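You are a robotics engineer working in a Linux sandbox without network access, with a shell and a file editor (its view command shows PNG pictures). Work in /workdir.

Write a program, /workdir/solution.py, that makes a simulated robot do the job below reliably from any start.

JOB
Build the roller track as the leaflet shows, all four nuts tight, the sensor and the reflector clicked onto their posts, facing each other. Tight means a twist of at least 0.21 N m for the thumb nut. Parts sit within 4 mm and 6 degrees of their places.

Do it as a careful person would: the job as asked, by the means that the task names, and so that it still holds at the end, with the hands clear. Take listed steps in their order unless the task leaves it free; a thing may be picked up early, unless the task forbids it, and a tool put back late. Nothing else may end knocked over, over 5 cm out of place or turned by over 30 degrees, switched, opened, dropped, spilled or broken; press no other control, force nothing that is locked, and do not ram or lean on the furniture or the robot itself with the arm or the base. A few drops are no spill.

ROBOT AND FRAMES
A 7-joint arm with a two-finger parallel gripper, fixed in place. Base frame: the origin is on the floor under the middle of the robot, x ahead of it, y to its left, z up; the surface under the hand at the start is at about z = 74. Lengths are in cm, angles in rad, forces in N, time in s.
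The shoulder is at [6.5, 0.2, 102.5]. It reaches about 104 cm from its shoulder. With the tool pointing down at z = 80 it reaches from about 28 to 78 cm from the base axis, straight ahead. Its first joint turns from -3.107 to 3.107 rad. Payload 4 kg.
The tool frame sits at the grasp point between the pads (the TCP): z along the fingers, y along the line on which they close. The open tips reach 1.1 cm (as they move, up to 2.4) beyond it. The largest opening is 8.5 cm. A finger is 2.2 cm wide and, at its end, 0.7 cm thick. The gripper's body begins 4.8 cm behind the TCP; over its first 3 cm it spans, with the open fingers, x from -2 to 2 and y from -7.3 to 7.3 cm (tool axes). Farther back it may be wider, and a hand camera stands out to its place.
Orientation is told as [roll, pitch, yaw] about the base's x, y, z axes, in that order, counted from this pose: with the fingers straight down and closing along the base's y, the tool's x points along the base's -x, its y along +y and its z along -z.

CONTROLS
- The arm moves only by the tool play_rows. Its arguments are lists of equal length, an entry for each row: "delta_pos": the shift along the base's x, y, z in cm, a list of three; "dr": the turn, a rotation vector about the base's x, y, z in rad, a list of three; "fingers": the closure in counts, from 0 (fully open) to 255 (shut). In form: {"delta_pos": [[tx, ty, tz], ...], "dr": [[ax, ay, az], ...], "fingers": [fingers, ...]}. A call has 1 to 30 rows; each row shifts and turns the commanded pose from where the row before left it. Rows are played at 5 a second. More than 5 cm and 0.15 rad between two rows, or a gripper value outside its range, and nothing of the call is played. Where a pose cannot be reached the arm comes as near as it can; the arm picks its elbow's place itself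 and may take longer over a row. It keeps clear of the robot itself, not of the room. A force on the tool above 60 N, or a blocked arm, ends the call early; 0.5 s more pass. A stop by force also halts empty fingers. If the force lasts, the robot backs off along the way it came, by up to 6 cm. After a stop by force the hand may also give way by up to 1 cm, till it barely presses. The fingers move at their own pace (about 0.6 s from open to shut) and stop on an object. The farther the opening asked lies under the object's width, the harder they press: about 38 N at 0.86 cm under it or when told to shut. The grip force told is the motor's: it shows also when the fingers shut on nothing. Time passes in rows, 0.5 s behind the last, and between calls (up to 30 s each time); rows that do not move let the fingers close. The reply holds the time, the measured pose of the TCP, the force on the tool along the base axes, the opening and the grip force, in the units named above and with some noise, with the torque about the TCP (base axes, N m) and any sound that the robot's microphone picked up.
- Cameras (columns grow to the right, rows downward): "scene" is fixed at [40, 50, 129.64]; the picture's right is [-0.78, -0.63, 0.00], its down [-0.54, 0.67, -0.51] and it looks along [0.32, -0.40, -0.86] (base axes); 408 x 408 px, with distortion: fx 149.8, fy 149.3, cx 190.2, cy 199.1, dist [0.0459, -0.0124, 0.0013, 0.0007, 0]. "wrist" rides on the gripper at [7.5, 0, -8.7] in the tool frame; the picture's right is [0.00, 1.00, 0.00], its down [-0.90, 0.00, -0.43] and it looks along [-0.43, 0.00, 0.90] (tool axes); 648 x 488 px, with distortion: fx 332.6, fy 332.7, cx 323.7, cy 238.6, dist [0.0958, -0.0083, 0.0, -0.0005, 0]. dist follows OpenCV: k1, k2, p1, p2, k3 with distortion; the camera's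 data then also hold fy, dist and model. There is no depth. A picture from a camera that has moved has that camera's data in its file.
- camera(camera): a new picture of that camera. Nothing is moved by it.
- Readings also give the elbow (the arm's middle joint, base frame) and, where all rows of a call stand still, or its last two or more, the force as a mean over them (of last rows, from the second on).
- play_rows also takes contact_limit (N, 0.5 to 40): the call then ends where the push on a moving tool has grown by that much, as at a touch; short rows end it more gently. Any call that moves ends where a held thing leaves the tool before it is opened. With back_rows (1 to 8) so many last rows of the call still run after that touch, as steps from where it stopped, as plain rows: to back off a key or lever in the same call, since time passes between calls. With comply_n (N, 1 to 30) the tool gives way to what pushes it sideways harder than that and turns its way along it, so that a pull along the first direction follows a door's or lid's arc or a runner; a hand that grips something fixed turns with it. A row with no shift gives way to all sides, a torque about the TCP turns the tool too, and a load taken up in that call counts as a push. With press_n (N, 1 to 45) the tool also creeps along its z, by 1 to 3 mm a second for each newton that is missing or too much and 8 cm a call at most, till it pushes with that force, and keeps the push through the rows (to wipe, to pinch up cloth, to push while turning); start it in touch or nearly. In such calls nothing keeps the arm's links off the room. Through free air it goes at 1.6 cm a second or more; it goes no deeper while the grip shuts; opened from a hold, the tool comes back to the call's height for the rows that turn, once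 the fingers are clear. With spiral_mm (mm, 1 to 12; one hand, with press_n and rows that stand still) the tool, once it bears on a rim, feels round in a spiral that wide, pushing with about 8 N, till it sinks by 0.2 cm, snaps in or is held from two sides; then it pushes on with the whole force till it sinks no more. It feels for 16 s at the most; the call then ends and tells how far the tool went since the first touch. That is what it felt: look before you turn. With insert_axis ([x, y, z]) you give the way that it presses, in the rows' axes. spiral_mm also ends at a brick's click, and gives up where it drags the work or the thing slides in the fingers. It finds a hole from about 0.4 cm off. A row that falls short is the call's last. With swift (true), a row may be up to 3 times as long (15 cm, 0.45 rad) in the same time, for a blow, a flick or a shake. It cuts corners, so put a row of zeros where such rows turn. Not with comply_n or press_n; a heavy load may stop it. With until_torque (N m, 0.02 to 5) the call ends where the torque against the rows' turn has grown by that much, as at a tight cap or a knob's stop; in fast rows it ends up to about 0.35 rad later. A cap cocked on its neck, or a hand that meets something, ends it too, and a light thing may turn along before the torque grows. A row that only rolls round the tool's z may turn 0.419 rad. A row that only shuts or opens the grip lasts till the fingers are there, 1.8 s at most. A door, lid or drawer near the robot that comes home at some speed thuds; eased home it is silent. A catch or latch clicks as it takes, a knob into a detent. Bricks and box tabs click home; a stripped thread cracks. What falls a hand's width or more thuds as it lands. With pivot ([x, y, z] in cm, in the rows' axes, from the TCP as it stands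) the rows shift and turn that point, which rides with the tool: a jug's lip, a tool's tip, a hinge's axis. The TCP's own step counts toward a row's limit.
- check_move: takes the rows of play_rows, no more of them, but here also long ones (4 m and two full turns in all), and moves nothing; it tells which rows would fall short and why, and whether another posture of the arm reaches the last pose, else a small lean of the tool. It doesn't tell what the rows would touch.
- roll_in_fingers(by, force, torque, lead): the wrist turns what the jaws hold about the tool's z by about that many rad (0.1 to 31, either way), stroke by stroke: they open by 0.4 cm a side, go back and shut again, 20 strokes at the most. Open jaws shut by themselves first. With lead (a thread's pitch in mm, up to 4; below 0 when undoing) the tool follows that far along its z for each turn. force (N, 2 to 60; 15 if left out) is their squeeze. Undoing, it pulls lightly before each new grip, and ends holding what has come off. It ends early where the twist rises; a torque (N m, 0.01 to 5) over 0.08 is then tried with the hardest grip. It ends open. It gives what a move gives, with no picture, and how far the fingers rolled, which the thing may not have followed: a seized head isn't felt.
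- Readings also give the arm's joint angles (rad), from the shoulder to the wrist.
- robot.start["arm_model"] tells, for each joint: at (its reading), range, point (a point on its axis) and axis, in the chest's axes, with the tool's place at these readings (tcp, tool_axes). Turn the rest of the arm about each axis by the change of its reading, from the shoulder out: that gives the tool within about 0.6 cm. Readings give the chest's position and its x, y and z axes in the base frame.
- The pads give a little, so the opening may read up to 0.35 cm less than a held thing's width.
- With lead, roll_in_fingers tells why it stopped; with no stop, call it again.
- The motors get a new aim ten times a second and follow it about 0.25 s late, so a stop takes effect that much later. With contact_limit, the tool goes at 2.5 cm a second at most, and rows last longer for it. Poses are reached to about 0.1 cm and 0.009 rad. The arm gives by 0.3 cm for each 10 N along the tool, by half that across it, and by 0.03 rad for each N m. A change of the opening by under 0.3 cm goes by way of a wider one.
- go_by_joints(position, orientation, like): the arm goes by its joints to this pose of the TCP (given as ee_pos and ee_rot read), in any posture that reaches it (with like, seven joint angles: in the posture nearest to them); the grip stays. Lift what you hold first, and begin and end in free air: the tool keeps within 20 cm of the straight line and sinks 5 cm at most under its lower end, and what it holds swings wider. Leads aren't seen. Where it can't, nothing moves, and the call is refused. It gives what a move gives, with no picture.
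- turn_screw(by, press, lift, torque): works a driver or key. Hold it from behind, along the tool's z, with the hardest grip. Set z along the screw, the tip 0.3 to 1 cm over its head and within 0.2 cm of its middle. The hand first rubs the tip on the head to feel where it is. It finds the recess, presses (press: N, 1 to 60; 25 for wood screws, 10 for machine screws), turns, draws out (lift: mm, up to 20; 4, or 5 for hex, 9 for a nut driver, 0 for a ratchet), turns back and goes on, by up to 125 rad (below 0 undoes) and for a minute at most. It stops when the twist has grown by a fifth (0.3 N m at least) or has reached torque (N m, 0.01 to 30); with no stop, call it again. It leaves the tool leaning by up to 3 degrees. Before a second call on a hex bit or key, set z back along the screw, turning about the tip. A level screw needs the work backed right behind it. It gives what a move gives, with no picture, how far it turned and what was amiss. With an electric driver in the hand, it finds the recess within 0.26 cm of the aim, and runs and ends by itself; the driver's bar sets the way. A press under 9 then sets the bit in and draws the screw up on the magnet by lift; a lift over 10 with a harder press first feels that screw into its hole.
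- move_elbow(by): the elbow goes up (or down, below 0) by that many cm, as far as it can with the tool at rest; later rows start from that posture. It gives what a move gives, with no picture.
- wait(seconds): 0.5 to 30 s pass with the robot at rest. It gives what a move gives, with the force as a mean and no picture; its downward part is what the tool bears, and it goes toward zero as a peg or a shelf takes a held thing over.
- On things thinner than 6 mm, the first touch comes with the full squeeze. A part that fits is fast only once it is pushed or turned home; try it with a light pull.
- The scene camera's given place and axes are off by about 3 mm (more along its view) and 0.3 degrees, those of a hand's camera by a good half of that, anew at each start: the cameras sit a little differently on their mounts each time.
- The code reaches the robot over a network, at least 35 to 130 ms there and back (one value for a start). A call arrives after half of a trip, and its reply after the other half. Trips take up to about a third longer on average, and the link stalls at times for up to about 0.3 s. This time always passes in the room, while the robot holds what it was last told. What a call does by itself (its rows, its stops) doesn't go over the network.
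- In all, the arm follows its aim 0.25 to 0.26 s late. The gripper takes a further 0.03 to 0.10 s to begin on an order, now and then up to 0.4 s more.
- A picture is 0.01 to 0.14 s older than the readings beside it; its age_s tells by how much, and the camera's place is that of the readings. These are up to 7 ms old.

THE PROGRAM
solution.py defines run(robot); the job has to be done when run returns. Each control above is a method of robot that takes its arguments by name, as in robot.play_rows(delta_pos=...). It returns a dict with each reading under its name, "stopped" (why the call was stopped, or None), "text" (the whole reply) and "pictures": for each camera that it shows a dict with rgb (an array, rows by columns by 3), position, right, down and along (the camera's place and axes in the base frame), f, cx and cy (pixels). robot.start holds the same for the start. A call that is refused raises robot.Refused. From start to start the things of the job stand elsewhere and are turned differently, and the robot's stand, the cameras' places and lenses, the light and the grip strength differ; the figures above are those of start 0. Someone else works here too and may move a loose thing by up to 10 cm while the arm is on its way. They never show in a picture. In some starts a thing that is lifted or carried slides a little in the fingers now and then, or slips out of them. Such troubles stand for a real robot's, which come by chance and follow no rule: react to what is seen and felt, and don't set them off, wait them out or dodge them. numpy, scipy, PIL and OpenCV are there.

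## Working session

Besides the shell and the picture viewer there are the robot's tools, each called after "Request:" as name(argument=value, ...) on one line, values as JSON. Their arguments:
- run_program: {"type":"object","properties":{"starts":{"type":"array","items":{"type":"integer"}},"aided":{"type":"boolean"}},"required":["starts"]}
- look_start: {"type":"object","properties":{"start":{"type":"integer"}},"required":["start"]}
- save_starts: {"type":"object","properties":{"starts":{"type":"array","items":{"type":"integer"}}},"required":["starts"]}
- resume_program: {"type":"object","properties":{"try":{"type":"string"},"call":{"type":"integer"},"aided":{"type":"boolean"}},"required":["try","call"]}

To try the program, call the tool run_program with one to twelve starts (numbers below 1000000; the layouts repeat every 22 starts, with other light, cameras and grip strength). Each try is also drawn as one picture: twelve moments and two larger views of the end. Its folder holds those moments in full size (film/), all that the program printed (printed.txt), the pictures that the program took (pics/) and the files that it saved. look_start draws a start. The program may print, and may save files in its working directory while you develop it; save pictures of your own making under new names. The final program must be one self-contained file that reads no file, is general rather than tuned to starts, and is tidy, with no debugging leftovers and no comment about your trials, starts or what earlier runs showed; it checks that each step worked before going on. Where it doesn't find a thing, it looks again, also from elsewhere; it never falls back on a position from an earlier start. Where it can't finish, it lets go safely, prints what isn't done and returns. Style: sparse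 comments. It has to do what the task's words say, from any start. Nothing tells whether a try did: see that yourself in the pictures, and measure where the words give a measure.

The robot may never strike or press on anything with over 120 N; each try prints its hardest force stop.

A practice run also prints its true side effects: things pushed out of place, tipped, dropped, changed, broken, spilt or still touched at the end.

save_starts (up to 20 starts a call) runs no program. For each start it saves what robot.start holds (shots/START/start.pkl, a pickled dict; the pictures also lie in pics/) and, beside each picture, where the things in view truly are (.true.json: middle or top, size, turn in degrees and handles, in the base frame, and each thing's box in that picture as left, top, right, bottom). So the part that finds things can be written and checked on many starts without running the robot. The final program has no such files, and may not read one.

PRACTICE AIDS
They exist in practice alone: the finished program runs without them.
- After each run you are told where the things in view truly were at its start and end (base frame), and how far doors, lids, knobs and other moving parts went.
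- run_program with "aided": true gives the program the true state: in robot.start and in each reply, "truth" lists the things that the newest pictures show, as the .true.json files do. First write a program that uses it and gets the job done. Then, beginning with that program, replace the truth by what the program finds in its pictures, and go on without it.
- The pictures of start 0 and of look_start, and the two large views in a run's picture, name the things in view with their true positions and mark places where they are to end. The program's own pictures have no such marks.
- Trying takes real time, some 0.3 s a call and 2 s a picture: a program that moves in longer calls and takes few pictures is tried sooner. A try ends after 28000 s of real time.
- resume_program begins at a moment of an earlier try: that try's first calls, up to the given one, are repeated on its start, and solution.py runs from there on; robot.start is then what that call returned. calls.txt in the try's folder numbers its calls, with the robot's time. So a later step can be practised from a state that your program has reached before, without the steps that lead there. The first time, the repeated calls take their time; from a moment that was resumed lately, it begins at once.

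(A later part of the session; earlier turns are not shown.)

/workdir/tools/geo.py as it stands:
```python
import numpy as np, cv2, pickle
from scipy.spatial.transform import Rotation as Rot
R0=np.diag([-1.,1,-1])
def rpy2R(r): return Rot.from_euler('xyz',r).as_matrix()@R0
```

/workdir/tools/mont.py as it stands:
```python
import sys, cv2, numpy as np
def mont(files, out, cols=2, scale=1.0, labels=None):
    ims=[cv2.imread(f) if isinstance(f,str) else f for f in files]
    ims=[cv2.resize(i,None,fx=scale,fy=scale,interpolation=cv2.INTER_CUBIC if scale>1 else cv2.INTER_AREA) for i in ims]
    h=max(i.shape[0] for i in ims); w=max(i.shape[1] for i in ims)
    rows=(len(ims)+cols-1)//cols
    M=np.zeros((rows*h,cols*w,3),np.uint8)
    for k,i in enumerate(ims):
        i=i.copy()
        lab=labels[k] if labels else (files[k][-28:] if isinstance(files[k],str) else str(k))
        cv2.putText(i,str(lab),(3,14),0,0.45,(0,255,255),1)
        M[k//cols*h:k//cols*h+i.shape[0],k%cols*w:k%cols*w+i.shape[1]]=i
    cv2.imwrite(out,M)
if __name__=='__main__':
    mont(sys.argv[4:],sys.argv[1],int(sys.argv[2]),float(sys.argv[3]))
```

View /workdir/view/a.png

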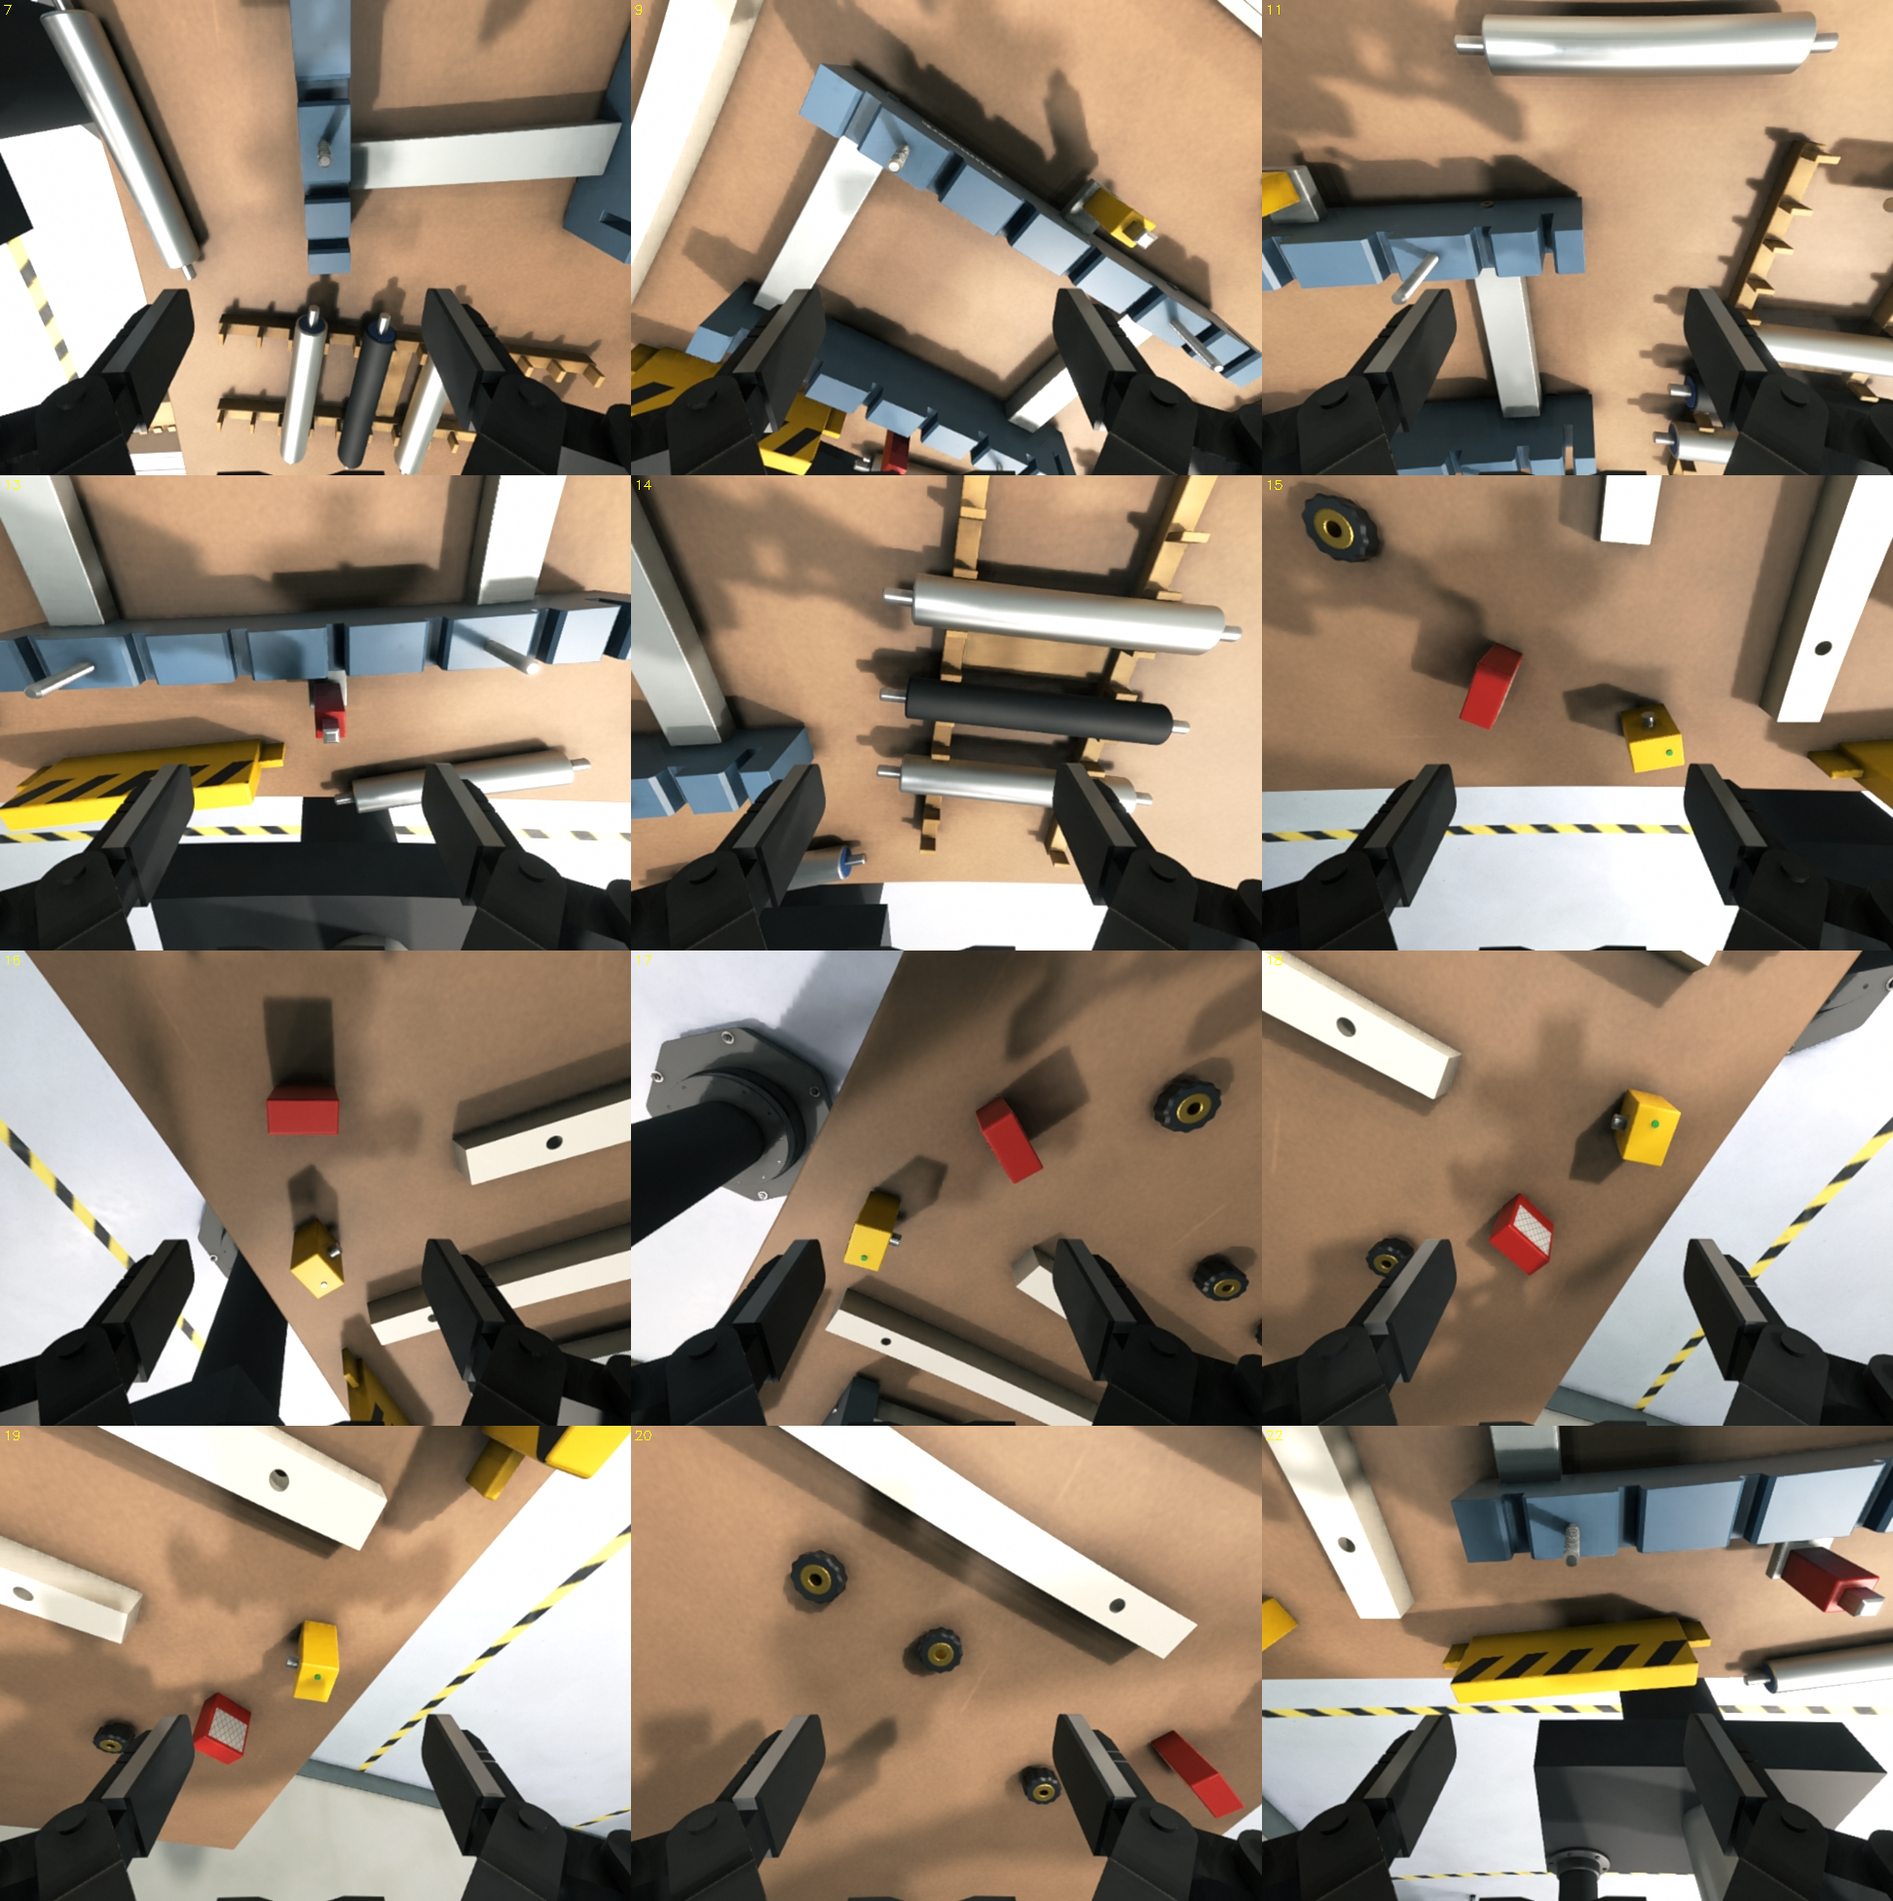

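```bash
cd /workdir; cat >> tools/geo.py <<'E'
def rv(v): return Rot.from_rotvec(v).as_matrix()
def Rz(a): return rv([0,0,a])
class Cam:
    def __init__(s,p):
        s.rgb=p['rgb']; s.C=np.array(p['position'],float); M=np.c_[p['right'],p['down'],p['along']]
        u,_,v=np.linalg.svd(M); s.M=u@v
        s.f=np.array([p['f'],p['fy']]); s.c=np.array([p['cx'],p['cy']]); s.k=p['dist']
    def proj(s,P):
        q=(P-s.C)@s.M; x=q[...,0]/q[...,2]; y=q[...,1]/q[...,2]; r=x*x+y*y; k1,k2,p1,p2,k3=s.k
        g=1+r*(k1+r*k2)
        return np.stack([x*g+2*p1*x*y+p2*(r+2*x*x),y*g+p1*(r+2*y*y)+2*p2*x*y],-1)*s.f+s.c
def ortho(cam,o,R,z,xr,yr,res):
    xs=np.arange(xr[0],xr[1],res); ys=np.arange(yr[1],yr[0],-res)
    X,Y=np.meshgrid(xs,ys); P=np.stack([X,Y,np.full_like(X,z)],-1)@R.T+o
    uv=cam.proj(P).astype(np.float32)
    return cv2.remap(cam.rgb,uv[...,0],uv[...,1],cv2.INTER_CUBIC)
def grid(im,xr,yr,res,step=1):
    im=np.ascontiguousarray(im[...,::-1])
    for x in np.arange(np.ceil(xr[0]),xr[1],step):
        u=int(round((x-xr[0])/res)); cv2.line(im,(u,0),(u,8),(0,255,0)); cv2.putText(im,'%g'%x,(u-6,20),0,0.35,(0,255,0))
        for y in np.arange(np.ceil(yr[0]),yr[1],step): cv2.circle(im,(u,int(round((yr[1]-y)/res))),1,(0,255,0),-1)
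    for y in np.arange(np.ceil(yr[0]),yr[1],step): cv2.putText(im,'%g'%y,(2,int(round((yr[1]-y)/res))+4),0,0.35,(0,255,0))
    return im
E
python3 - <<'E'
import sys; sys.path.insert(0,'tools')
from geo import *
from mont import mont
S=pickle.load(open('runs/006_start0/shots.pkl','rb'))
C=[Cam(s['pictures']['wrist']) for s in S]
o=np.array([51.1,6.2,74]); R=Rz(np.radians(-87))
for z in np.arange(3.6,6,0.2):
    I=np.array([ortho(c,o,R,z,(-16,16),(7.8,9.5),0.05).astype(float).mean(-1) for c in C[:7]])
    G=np.diff(cv2.GaussianBlur(I.mean(1),(5,1),1),axis=1)
    print(round(z,1),np.corrcoef(G).mean().round(3),end='; ')
xr=(-17.5,17.5);yr=(5.5,14.5)
ims=[grid(ortho(C[i],o,R,4.6,xr,yr,0.022),xr,yr,0.022) for i in (0,2)]
yr=(-14.5,-5.5)
ims+=[grid(ortho(C[i],o,R,4.6,xr,yr,0.022),xr,yr,0.022) for i in (13,)]
mont(ims,'view/a.png',1)
E
```

```text
3.6 0.458; 3.8 0.46; 4.0 0.461; 4.2 0.462; 4.4 0.463; 4.6 0.465; 4.8 0.466; 5.0 0.468; 5.2 0.469; 5.4 0.469; 5.6 0.47; 5.8 0.47; 
```

View /workdir/view/a.png

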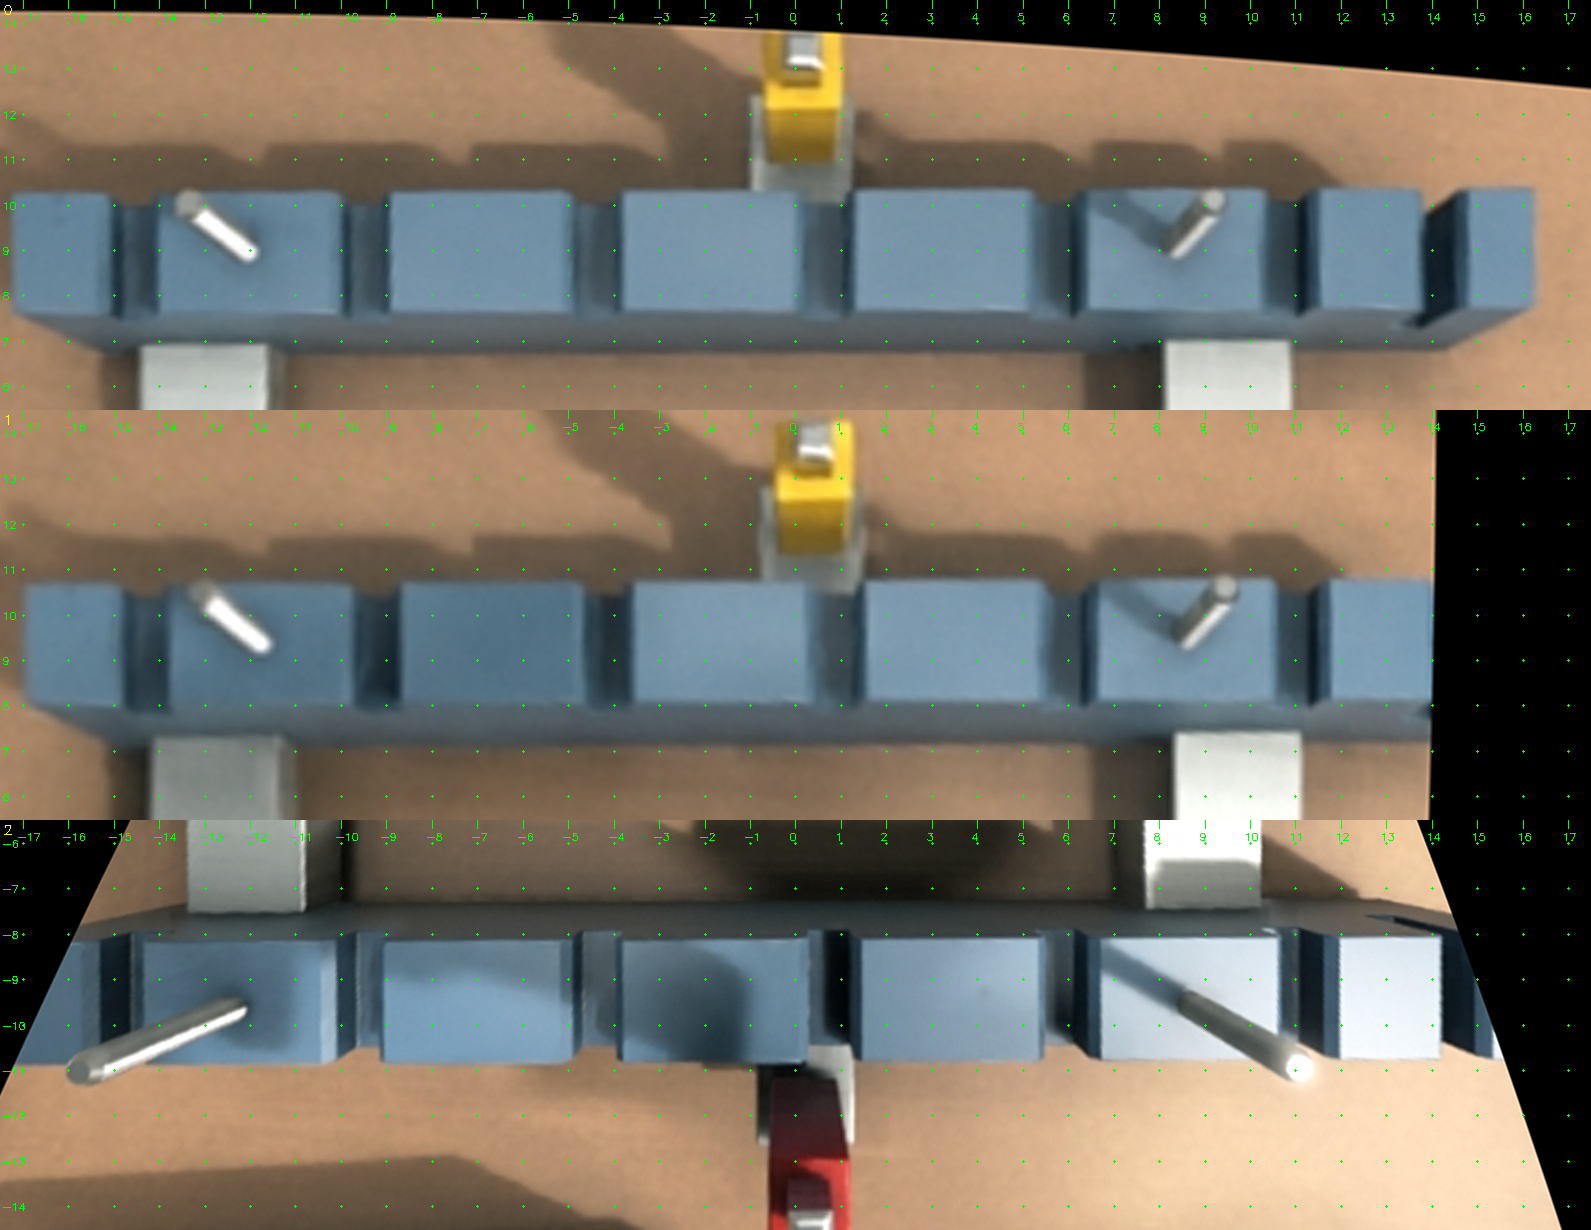

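```bash
cd /workdir; cat >> tools/geo.py <<'E'
EYE=np.eye(3)
def box(c,size,top=False): return dict(c=np.array(c,float),h=np.array(size,float)/2,ax=-1,top=top)
def cyl(c,d,l,ax,hole=False):
    h=np.full(3,d/2); h[ax]=l/2
    return dict(c=np.array(c,float),h=h,ax=ax,hole=hole)
def inside(S,P):
    m=np.zeros(len(P),bool)
    for s in S:
        if s.get('hole'): continue
        q=(P-s['c'])/s['h']; i=(abs(q)<1).all(1)
        if s['ax']>=0: i&=(q**2).sum(1)-q[:,s['ax']]**2<1
        m|=i
    return m
def hidden(S,P,C):
    D=C-P; D/=np.linalg.norm(D,axis=1)[:,None]; D=D+1e-12; m=np.zeros(len(P),bool)
    for s in S:
        if s.get('hole'): continue
        h=s['h']-0.01; q=(P-s['c'])/h; d=D/h
        a=(-1-q)/d; b=(1-q)/d; lo=np.minimum(a,b).max(1); hi=np.maximum(a,b).min(1)
        if s['ax']>=0:
            k=np.arange(3)!=s['ax']; A=(d[:,k]**2).sum(1); B=(d[:,k]*q[:,k]).sum(1); r=B*B-A*((q[:,k]**2).sum(1)-1)
            r=np.sqrt(np.maximum(r,0)); lo=np.maximum(lo,(-B-r)/A); hi=np.minimum(hi,(-B+r)/A)
        m|=(hi>lo+1e-6)&(hi>0)
    return m
def edges(S,C,step=0.3):
    out=[]
    for s in S:
        c,h,ax=s['c'],s['h'],s['ax']
        if ax<0:
            for a in range(3):
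                b,d=(a+1)%3,(a+2)%3; n=max(1,int(2*h[a]/step+.013)-1); t=np.linspace(-1,1,n+2)[1:-1]*h[a]
                for i in(-1,1):
                    for j in(-1,1):
                        o=i*h[b]*EYE[b]+j*h[d]*EYE[d]
                        if s['top'] and o[2]<=0: continue
                        out.append(np.c_[c+o+t[:,None]*EYE[a],np.tile(np.r_[EYE[a],i*EYE[b],j*EYE[d]],(n,1))])
        else:
            b,d=(ax+1)%3,(ax+2)%3; r=h[b]; t=np.arange(24)*np.pi/12; N=np.cos(t)[:,None]*EYE[b]+np.sin(t)[:,None]*EYE[d]
            for i in(-1,1):
                out.append(np.c_[c+i*h[ax]*EYE[ax]+r*N,np.cross(EYE[ax],N),N if not s['hole'] else np.tile(i*EYE[ax],(24,1)),np.tile(i*EYE[ax],(24,1))])
            if s['hole']: continue
            v=C-c; al=np.arctan2(v[d],v[b]); be=np.arccos(min(1,r/np.hypot(v[b],v[d]))); n=max(1,int(2*h[ax]/step+.013)-1); t=np.linspace(-1,1,n+2)[1:-1]*h[ax]
            for i in(-1,1):
                N=np.cos(al+i*be)*EYE[b]+np.sin(al+i*be)*EYE[d]; N2=np.cos(al)*EYE[b]+np.sin(al)*EYE[d]
                out.append(np.c_[c+r*N+t[:,None]*EYE[ax],np.tile(np.r_[EYE[ax],N,N2*.01],(n,1))])
    E=np.vstack(out); return E[:,:3],E[:,3:6],E[:,6:9],E[:,9:]
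def visible(S,C,P,n1,n2):
    v=C-P; m=((v*n1).sum(1)>0)|((v*n2).sum(1)>0)
    e=0.005
    same=(n1==n2).all(1)
    m&=same|~(inside(S,P+e*(n1-n2))|inside(S,P+e*(n2-n1))|inside(S,P+e*(n1+n2)))
    return m&~hidden(S,P,C)
FING=np.zeros((488,648),np.uint8)
cv2.fillPoly(FING,[np.array([[0,400],[80,380],[130,335],[165,290],[205,290],[205,345],[150,450],[140,488],[0,488]]),np.array([[648,400],[565,380],[505,335],[470,290],[428,290],[428,345],[490,450],[500,488],[648,488]]),np.array([[0,475],[648,475],[648,488],[0,488]])],1)
def search(im,uv,nrm,R):
    t=np.arange(-R-1,R+1.01,0.25); tan=nrm[:,::-1]*[1,-1]
    prof=0
    for k in(-1,0,1):
        q=(uv[:,None]+t[None,:,None]*nrm[:,None]+k*tan[:,None]).astype(np.float32)
        prof=prof+cv2.remap(im,q[...,0],q[...,1],cv2.INTER_CUBIC)/3
    g=np.linalg.norm(prof[:,6:]-prof[:,:-6],axis=2); t=t[3:-3]
    pk=(g[:,1:-1]>=g[:,2:])&(g[:,1:-1]>g[:,:-2])
    sc=g[:,1:-1]*pk*np.exp(-0.5*(t[1:-1]/R)**2); i=sc.argmax(1)+1; r=np.arange(len(g))
    a,b,c=g[r,i-1],g[r,i],g[r,i+1]
    off=t[i]+0.25*0.5*(a-c)/np.minimum(a-2*b+c,-1e-6)
    return off,np.where(sc.max(1)>0,b,0)
CAMP=np.array([7.5,0,-8.67])
def corrected(cam,m):
    import copy
    c=copy.copy(cam); c.C=cam.C+cam.M@m[:3]; c.M=cam.M@rv(m[3:]); return c
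def bundle(cams,model,x0,free,ranges=(6,4,3,2,2,1.5,1.5),draw=None,quiet=False):
    """model(x)->list of (solids,o,R); x is a dict, with m0..m5 the mount"""
    x=dict(x0); ims=[c.rgb.astype(np.float32) for c in cams]
    mount=lambda x:np.array([x['m%d'%i] for i in range(6)])
    for R_ in ranges:
        obs=[]
        M=model(x)
        for ci,c in enumerate(cams):
            c=corrected(c,mount(x))
            for k,(S,o,R) in enumerate(M):
                C=(c.C-o)@R; P,T,n1,n2=edges(S,C); m=visible(S,C,P,n1,n2); W=P@R.T+o
                for k2,(S2,o2,R2) in enumerate(M):
                    if k2!=k: m&=~hidden(S2,(W-o2)@R2,(c.C-o2)@R2)
                q=(W-c.C)@c.M; m&=(q[:,2]>2)&(abs(q[:,0]/q[:,2])<1.2)&(abs(q[:,1]/q[:,2])<1)
                uv=c.proj(W); m&=(uv>6).all(1)&(uv<[642,482]).all(1)
                idx=np.where(m)[0]; idx=idx[FING[uv[idx,1].astype(int),uv[idx,0].astype(int)]==0]
                if len(idx)<3: continue
                d=c.proj(W[idx]+0.01*T[idx]@R.T)-uv[idx]; L=np.linalg.norm(d,axis=1); nrm=d[:,::-1]*[1,-1]/L[:,None]
                off,g=search(ims[ci],uv[idx],nrm,R_)
                obs.append((ci,k,C,idx,nrm,uv[idx]+off[:,None]*nrm,np.clip((g-6)/25,0,1)))
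        def res(x):
            M=model(x); out=[]
            for ci,k,C,idx,nrm,tg,w in obs:
                S,o,R=M[k]; P=edges(S,C)[0][idx]
                out.append(((corrected(cams[ci],mount(x)).proj(P@R.T+o)-tg)*nrm).sum(1))
            return np.concatenate(out)
        r=res(x); w0=np.concatenate([o[6] for o in obs]); J=np.array([(res({**x,k:x[k]+1e-5})-r)/1e-5 for k in free]).T
        d=np.zeros(len(free))
        for it in range(8):
            e=r+J@d; w=w0/(1+(e/(R_/5))**2)
            H=J.T@(J*w[:,None])+1e-2*np.eye(len(free)); d=-np.linalg.solve(H,J.T@(w*r))
        for k,v in zip(free,d): x[k]+=v
    e=r+J@d
    if not quiet: print('median |e|',np.median(abs(e[w0>.3])).round(3),{k:round(float(x[k]),4 if k in('m3','m4','m5') or 'yaw' in k else 3) for k in free})
    if draw:
        out=[]
        for ci in draw[0]:
            s=draw[1]; im=cv2.resize(cams[ci].rgb[...,::-1],None,fx=s,fy=s,interpolation=cv2.INTER_CUBIC); M=model(x); U=[]
            for c_,k,C,idx,nrm,tg,w in obs:
                if c_!=ci: continue
                S,o,R=M[k]; uv=corrected(cams[ci],mount(x)).proj(edges(S,C)[0][idx]@R.T+o); U.append(uv)
                for a in uv: cv2.circle(im,tuple(int(v) for v in((a+.5)*s-.5).round()),1,(0,255,0),-1)
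            if U and len(draw)>2:
                U=np.vstack(U); a=np.maximum((U.min(0)-8)*s,0).astype(int); b=((U.max(0)+8)*s).astype(int); im=im[a[1]:b[1],a[0]:b[0]]
            out.append(im)
        return x,out
    return x
E
cat > tools/fitframe.py <<'E'
import sys; sys.path.insert(0,'tools')
from geo import *
from mont import mont
def frame(x):
    S=[]
    sl=[x['s0']+x['pitch']*i for i in range(6)]
    cuts=[x['e0']]+[v for s in sl for v in(s-x['mouth']/2,s+x['mouth']/2)]+[x['ss']-x['smouth']/2,x['ss']+x['smouth']/2,x['e1']]
    for s in(-1,1):
        y=s*x['by']
        for a,b in zip(cuts[::2],cuts[1::2]): S.append(box([(a+b)/2,y,x['H']/2],[b-a,x['bw'],x['H']],True))
        S.append(box([(x['e0']+x['e1'])/2,y,1],[x['e1']-x['e0'],x['bw'],2]))
        for u in(x['st0'],x['st1']): S.append(cyl([u,s*x['sty'],(x['H']+x['sth'])/2],x['std'],x['sth']-x['H'],2))
        S.append(box([x['px'],s*x['py'],x['ph']/2],[x['pw'],x['pw2'],x['ph']]))
        S.append(box([x['px'],s*x['py'],(x['ph']+x['gh'])/2],[x['gw'],x['gw'],x['gh']-x['ph']]))
    for u in(x['c0'],x['c1']): S.append(box([u,0,x['ch']/2],[x['cw'],2*x['by']-x['bw'],x['ch']],True))
    return S
x0=dict(x=51.1,y=6.2,z=74,yaw=np.radians(-87),m0=0,m1=0,m2=0,m3=0,m4=0,m5=0,s0=-14.1,pitch=5,mouth=1.15,ss=14.1,smouth=1.0,e0=-16.4,e1=16.4,by=8.9,bw=2.6,H=5.2,st0=-11.6,st1=8.4,sty=8.9,sth=8.9,std=0.5,px=0.4,py=11.7,ph=7.5,pw=1.5,pw2=1.5,gh=8.6,gw=.8,c0=-11.6,c1=8.8,ch=1.6,cw=2.4,rx=0,ry=0)
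model=lambda x:[(frame(x),np.array([x['x'],x['y'],x['z']]),rv([x['rx'],x['ry'],0])@Rz(x['yaw']))]
if __name__=='__main__':
  for run in('006_start0','006_start22'):
    S=pickle.load(open(f'runs/{run}/shots.pkl','rb'))
    C=[Cam(s['pictures']['wrist']) for s in S]
    C=C[:15]+C[21:]
    pose=['x','y','yaw','m0','m1','m2','m3','m4','m5']
    x=bundle(C[:7],model,x0,pose+['H'],(5,4,3,2))
    x=bundle(C,model,x,pose+['H','s0','ss','mouth','smouth','by','bw','st0','st1','sth','px','py','ph','gh','c0','c1','ch','cw'],(5,4,3))
    x,ims=bundle(C,model,x,[k for k in x if k not in('e0','e1','z')],(3,2,2,1.5),draw=((9,13,11,7),1.5))
    pickle.dump(x,open(f'runs/{run}/x.pkl','wb'))
  mont(ims,'view/a.png',2)
E
time python3 tools/fitframe.py
```

```text
median |e| 0.318 {'x': 51.004, 'y': 6.125, 'yaw': -1.5508, 'm0': 0.327, 'm1': -0.446, 'm2': 0.805, 'm3': -0.0036, 'm4': -0.0091, 'm5': 0.0348, 'H': 4.847}
median |e| 0.325 {'x': 50.996, 'y': 6.305, 'yaw': -1.5247, 'm0': 0.431, 'm1': -0.432, 'm2': 0.292, 'm3': -0.0062, 'm4': -0.0051, 'm5': 0.0089, 'H': 5.026, 's0': -13.818, 'ss': 14.427, 'mouth': 1.112, 'smouth': 0.986, 'by': 8.99, 'bw': 2.579, 'st0': -11.544, 'st1': 8.447, 'sth': 9.033, 'px': 0.575, 'py': 11.836, 'ph': 7.931, 'gh': 8.598, 'c0': -11.056, 'c1': 8.31, 'ch': 1.771, 'cw': 1.703}
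median |e| 0.233 {'x': 51.0, 'y': 6.313, 'yaw': -1.516, 'm0': 0.255, 'm1': -0.362, 'm2': 0.154, 'm3': -0.0051, 'm4': 0.0013, 'm5': 0.0019, 's0': -13.782, 'pitch': 4.996, 'mouth': 1.105, 'ss': 14.46, 'smouth': 0.999, 'by': 9.0, 'bw': 2.578, 'H': 5.135, 'st0': -11.588, 'st1': 8.486, 'sty': 8.97, 'sth': 9.128, 'std': 0.372, 'px': 0.577, 'py': 11.823, 'ph': 8.071, 'pw': 1.469, 'pw2': 1.476, 'gh': 8.629, 'gw': 0.78, 'c0': -10.923, 'c1': 8.169, 'ch': 1.921, 'cw': 1.943, 'rx': -0.001, 'ry': 0.002}
median |e| 0.345 {'x': 51.068, 'y': 6.068, 'yaw': -1.5607, 'm0': 0.087, 'm1': -0.316, 'm2': 0.655, 'm3': -0.0044, 'm4': -0.0123, 'm5': 0.0405, 'H': 4.845}
median |e| 0.316 {'x': 51.064, 'y': 6.244, 'yaw': -1.5572, 'm0': -0.137, 'm1': -0.266, 'm2': 0.178, 'm3': -0.006, 'm4': -0.006, 'm5': 0.0386, 'H': 4.915, 's0': -13.837, 'ss': 14.478, 'mouth': 1.157, 'smouth': 0.997, 'by': 9.007, 'bw': 2.595, 'st0': -11.53, 'st1': 8.406, 'sth': 9.136, 'px': 0.554, 'py': 11.933, 'ph': 7.623, 'gh': 8.391, 'c0': -11.222, 'c1': 9.153, 'ch': 1.55, 'cw': 1.5}
median |e| 0.228 {'x': 51.059, 'y': 6.242, 'yaw': -1.5559, 'm0': -0.159, 'm1': -0.284, 'm2': 0.097, 'm3': -0.0069, 'm4': -0.0051, 'm5': 0.0374, 's0': -13.79, 'pitch': 4.991, 'mouth': 1.104, 'ss': 14.47, 'smouth': 0.992, 'by': 9.005, 'bw': 2.588, 'H': 5.004, 'st0': -11.601, 'st1': 8.458, 'sty': 8.962, 'sth': 9.052, 'std': 0.377, 'px': 0.569, 'py': 11.937, 'ph': 7.716, 'pw': 1.511, 'pw2': 1.523, 'gh': 8.384, 'gw': 0.756, 'c0': -11.256, 'c1': 9.15, 'ch': 1.557, 'cw': 1.499, 'rx': -0.003, 'ry': 0.003}
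real	2m25.550s
user	2m21.665s
sys	0m0.465s
```

View /workdir/view/a.png

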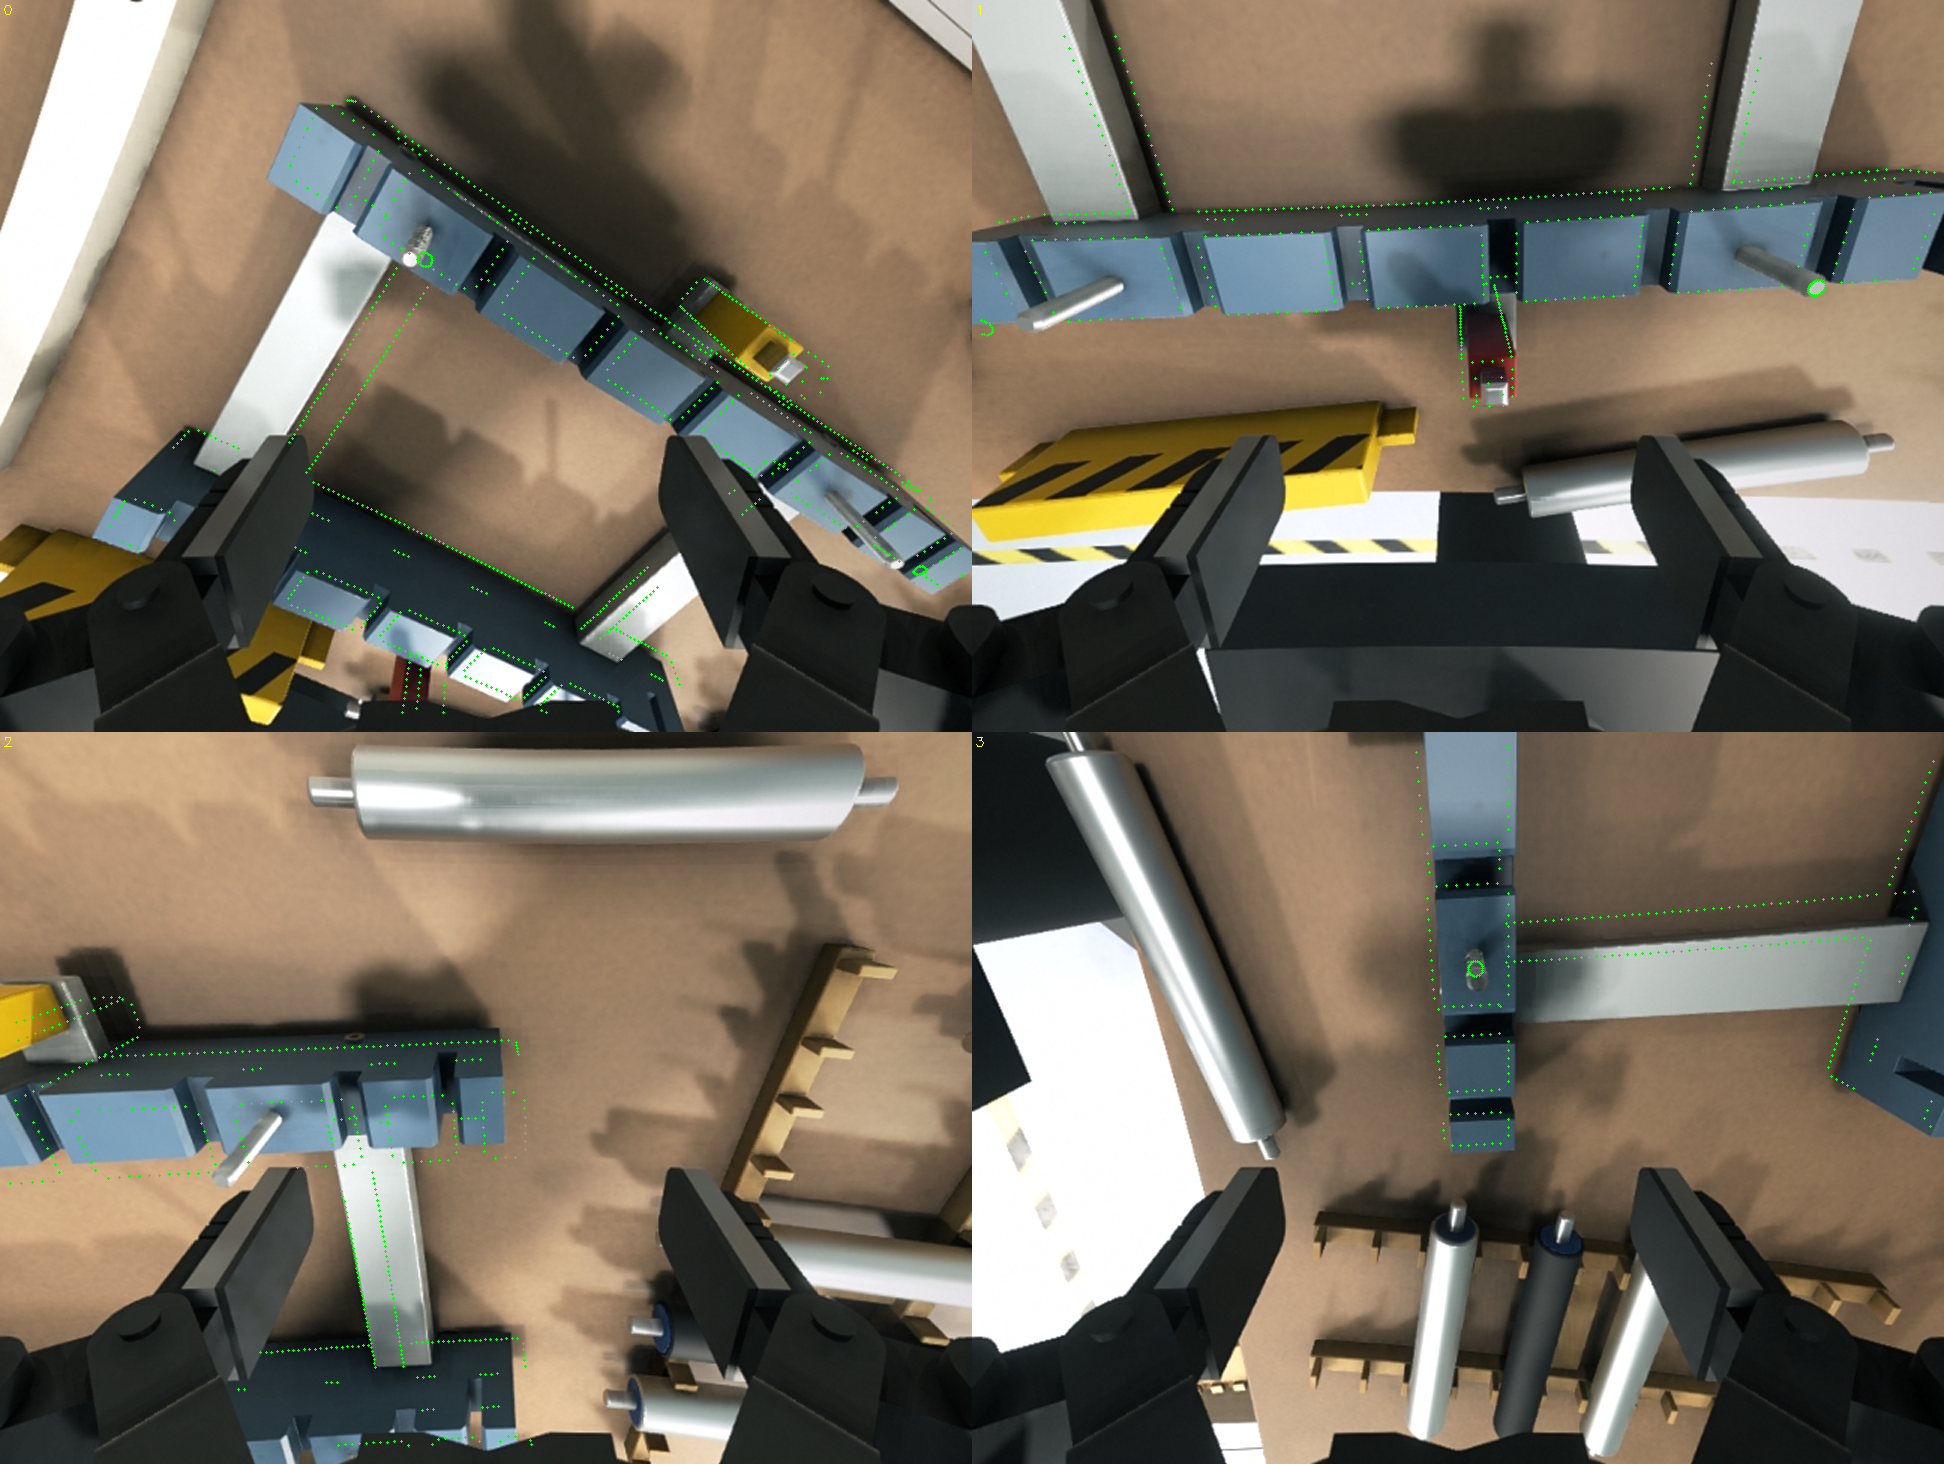

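```bash
cd /workdir; python3 - <<'E'
import re
s=open('tools/geo.py').read()
s=s.replace("""def edges(S,C,step=0.3):
    out=[]
    for s in S:
        c,h,ax=s['c'],s['h'],s['ax']
        if ax<0:""","""_cache={}
def edges(S,C,step=0.3):
    if _cache.get(id(S),[0])[0] is not S:
        if len(_cache)>50: _cache.clear()
        _cache[id(S)]=(S,edges0(S,None,step))
    E=np.vstack(_cache[id(S)][1]+edges0(S,C,step)); return E[:,:3],E[:,3:6],E[:,6:9],E[:,9:]
def edges0(S,C,step):
    out=[]
    for s in S:
        c,h,ax=s['c'],s['h'],s['ax']
        if ax<0:
            if C is not None: continue""")
s=s.replace("""            for i in(-1,1):
                out.append(np.c_[c+i*h[ax]""","""            for i in((-1,1) if C is None else ()):
                out.append(np.c_[c+i*h[ax]""")
s=s.replace("if s['hole']: continue\n            v=C-c","if s['hole'] or C is None: continue\n            v=C-c")
s=s.replace("np.tile(np.r_[EYE[ax],N,N2*.01],(n,1))","np.tile(np.r_[EYE[ax],N2,N2],(n,1))")
s=s.replace("    E=np.vstack(out); return E[:,:3],E[:,3:6],E[:,6:9],E[:,9:]","    return [np.vstack(out)] if out else []")
s=s.replace("""H=J.T@(J*w[:,None])+1e-2*np.eye(len(free)); d=-np.linalg.solve(H,J.T@(w*r))""","""pw=np.array([(R_/.3/(.15 if k in('m0','m1','m2') else .003))**2*0.05 if k in('m0','m1','m2','m3','m4','m5') else 0 for k in free])
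            H=J.T@(J*w[:,None])+np.diag(pw+1e-2); d=-np.linalg.solve(H,J.T@(w*r)+pw*[x[k] for k in free])""")
s=s.replace("draw=None,quiet=False):","draw=None,quiet=False,pre=None):").replace("ims=[c.rgb.astype(np.float32) for c in cams]","ims=[(pre or (lambda a:a))(c.rgb.astype(np.float32)) for c in cams]")
s=s.replace("obs.append((ci,k,C,idx,nrm,uv[idx]+off[:,None]*nrm,np.clip((g-6)/25,0,1)))","obs.append((ci,k,C,idx,nrm,uv[idx]+off[:,None]*nrm,np.clip((g-6)/25,0,1)))")
open('tools/geo.py','w').write(s)
s=open('tools/fitframe.py').read()
s=s[:s.index('x0=dict')]+'''x0=dict(x=51.1,y=6.2,z=74,yaw=np.radians(-87),m0=0,m1=0,m2=0,m3=0,m4=0,m5=0,s0=-14.1,pitch=5,mouth=1.1,ss=14.15,smouth=1.0,e0=-16.4,e1=16.4,by=9.0,bw=2.6,H=5.1,st0=-11.6,st1=8.4,sty=9.0,sth=8.9,std=0.5,px=0.4,py=11.9,ph=7.6,pw=1.5,pw2=1.5,gh=8.5,gw=.8,c0=-13.8,c1=10.2,ch=1.6,cw=3,rx=0,ry=0)
model=lambda x:[(frame(x),np.array([x['x'],x['y'],x['z']]),rv([x['rx'],x['ry'],0])@Rz(x['yaw']))]
def blue(a):
    b=np.clip((a[...,2]-a[...,0])/(a.sum(-1)+20)*10+.5,0,1)*100
    return np.dstack([b,b,b]).astype(np.float32)
if __name__=='__main__':
  for run in sys.argv[1:]:
    S=pickle.load(open(f'runs/{run}/shots.pkl','rb'))
    C=[Cam(s['pictures']['wrist']) for s in S]
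    C=C[:15]+C[21:]
    pose=['x','y','yaw','m0','m1','m2','m3','m4','m5']
    x=bundle(C,model,x0,pose+['H','e0','e1'],(12,8,5,3),pre=blue)
    x=bundle(C,model,x,pose+['H','s0','ss','mouth','smouth','by','bw','st0','st1','sth','px','py','ph','gh','c0','c1','ch','cw','e0','e1'],(6,4,3))
    x,ims=bundle(C,model,x,[k for k in x if k not in('e0','z')],(3,2,2,1.5),draw=((9,13,11,7),1.5))
    pickle.dump(x,open(f'runs/{run}/x.pkl','wb'))
  mont(ims,'view/a.png',2)
'''
open('tools/fitframe.py','w').write(s)
E
time python3 tools/fitframe.py 006_start0
```

```text
median |e| 0.582 {'x': 51.064, 'y': 5.926, 'yaw': -1.5155, 'm0': 0.246, 'm1': -0.519, 'm2': 0.365, 'm3': -0.0075, 'm4': 0.0015, 'm5': 0.0021, 'H': 4.875, 'e0': -16.77, 'e1': 15.977}
median |e| 0.278 {'x': 51.023, 'y': 5.979, 'yaw': -1.5159, 'm0': 0.253, 'm1': -0.32, 'm2': 0.108, 'm3': -0.0043, 'm4': 0.0013, 'm5': 0.0018, 'H': 5.194, 's0': -14.136, 'ss': 14.128, 'mouth': 1.112, 'smouth': 0.994, 'by': 9.0, 'bw': 2.574, 'st0': -11.589, 'st1': 8.154, 'sth': 8.963, 'px': 0.235, 'py': 11.897, 'ph': 7.959, 'gh': 9.312, 'c0': -13.711, 'c1': 10.283, 'ch': 1.98, 'cw': 2.956, 'e0': -16.719, 'e1': 16.053}
median |e| 0.228 {'x': 51.018, 'y': 5.976, 'yaw': -1.5158, 'm0': 0.254, 'm1': -0.343, 'm2': 0.14, 'm3': -0.0048, 'm4': 0.0013, 'm5': 0.0018, 's0': -14.118, 'pitch': 4.997, 'mouth': 1.095, 'ss': 14.122, 'smouth': 0.997, 'e1': 16.048, 'by': 9.0, 'bw': 2.575, 'H': 5.16, 'st0': -11.655, 'st1': 8.193, 'sty': 9.082, 'sth': 8.771, 'std': 0.465, 'px': 0.239, 'py': 11.904, 'ph': 7.891, 'pw': 1.48, 'pw2': 1.513, 'gh': 9.238, 'gw': 0.758, 'c0': -13.714, 'c1': 10.28, 'ch': 1.937, 'cw': 2.959, 'rx': -0.001, 'ry': 0.002}
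real	0m20.839s
user	0m21.471s
sys	0m0.251s
```

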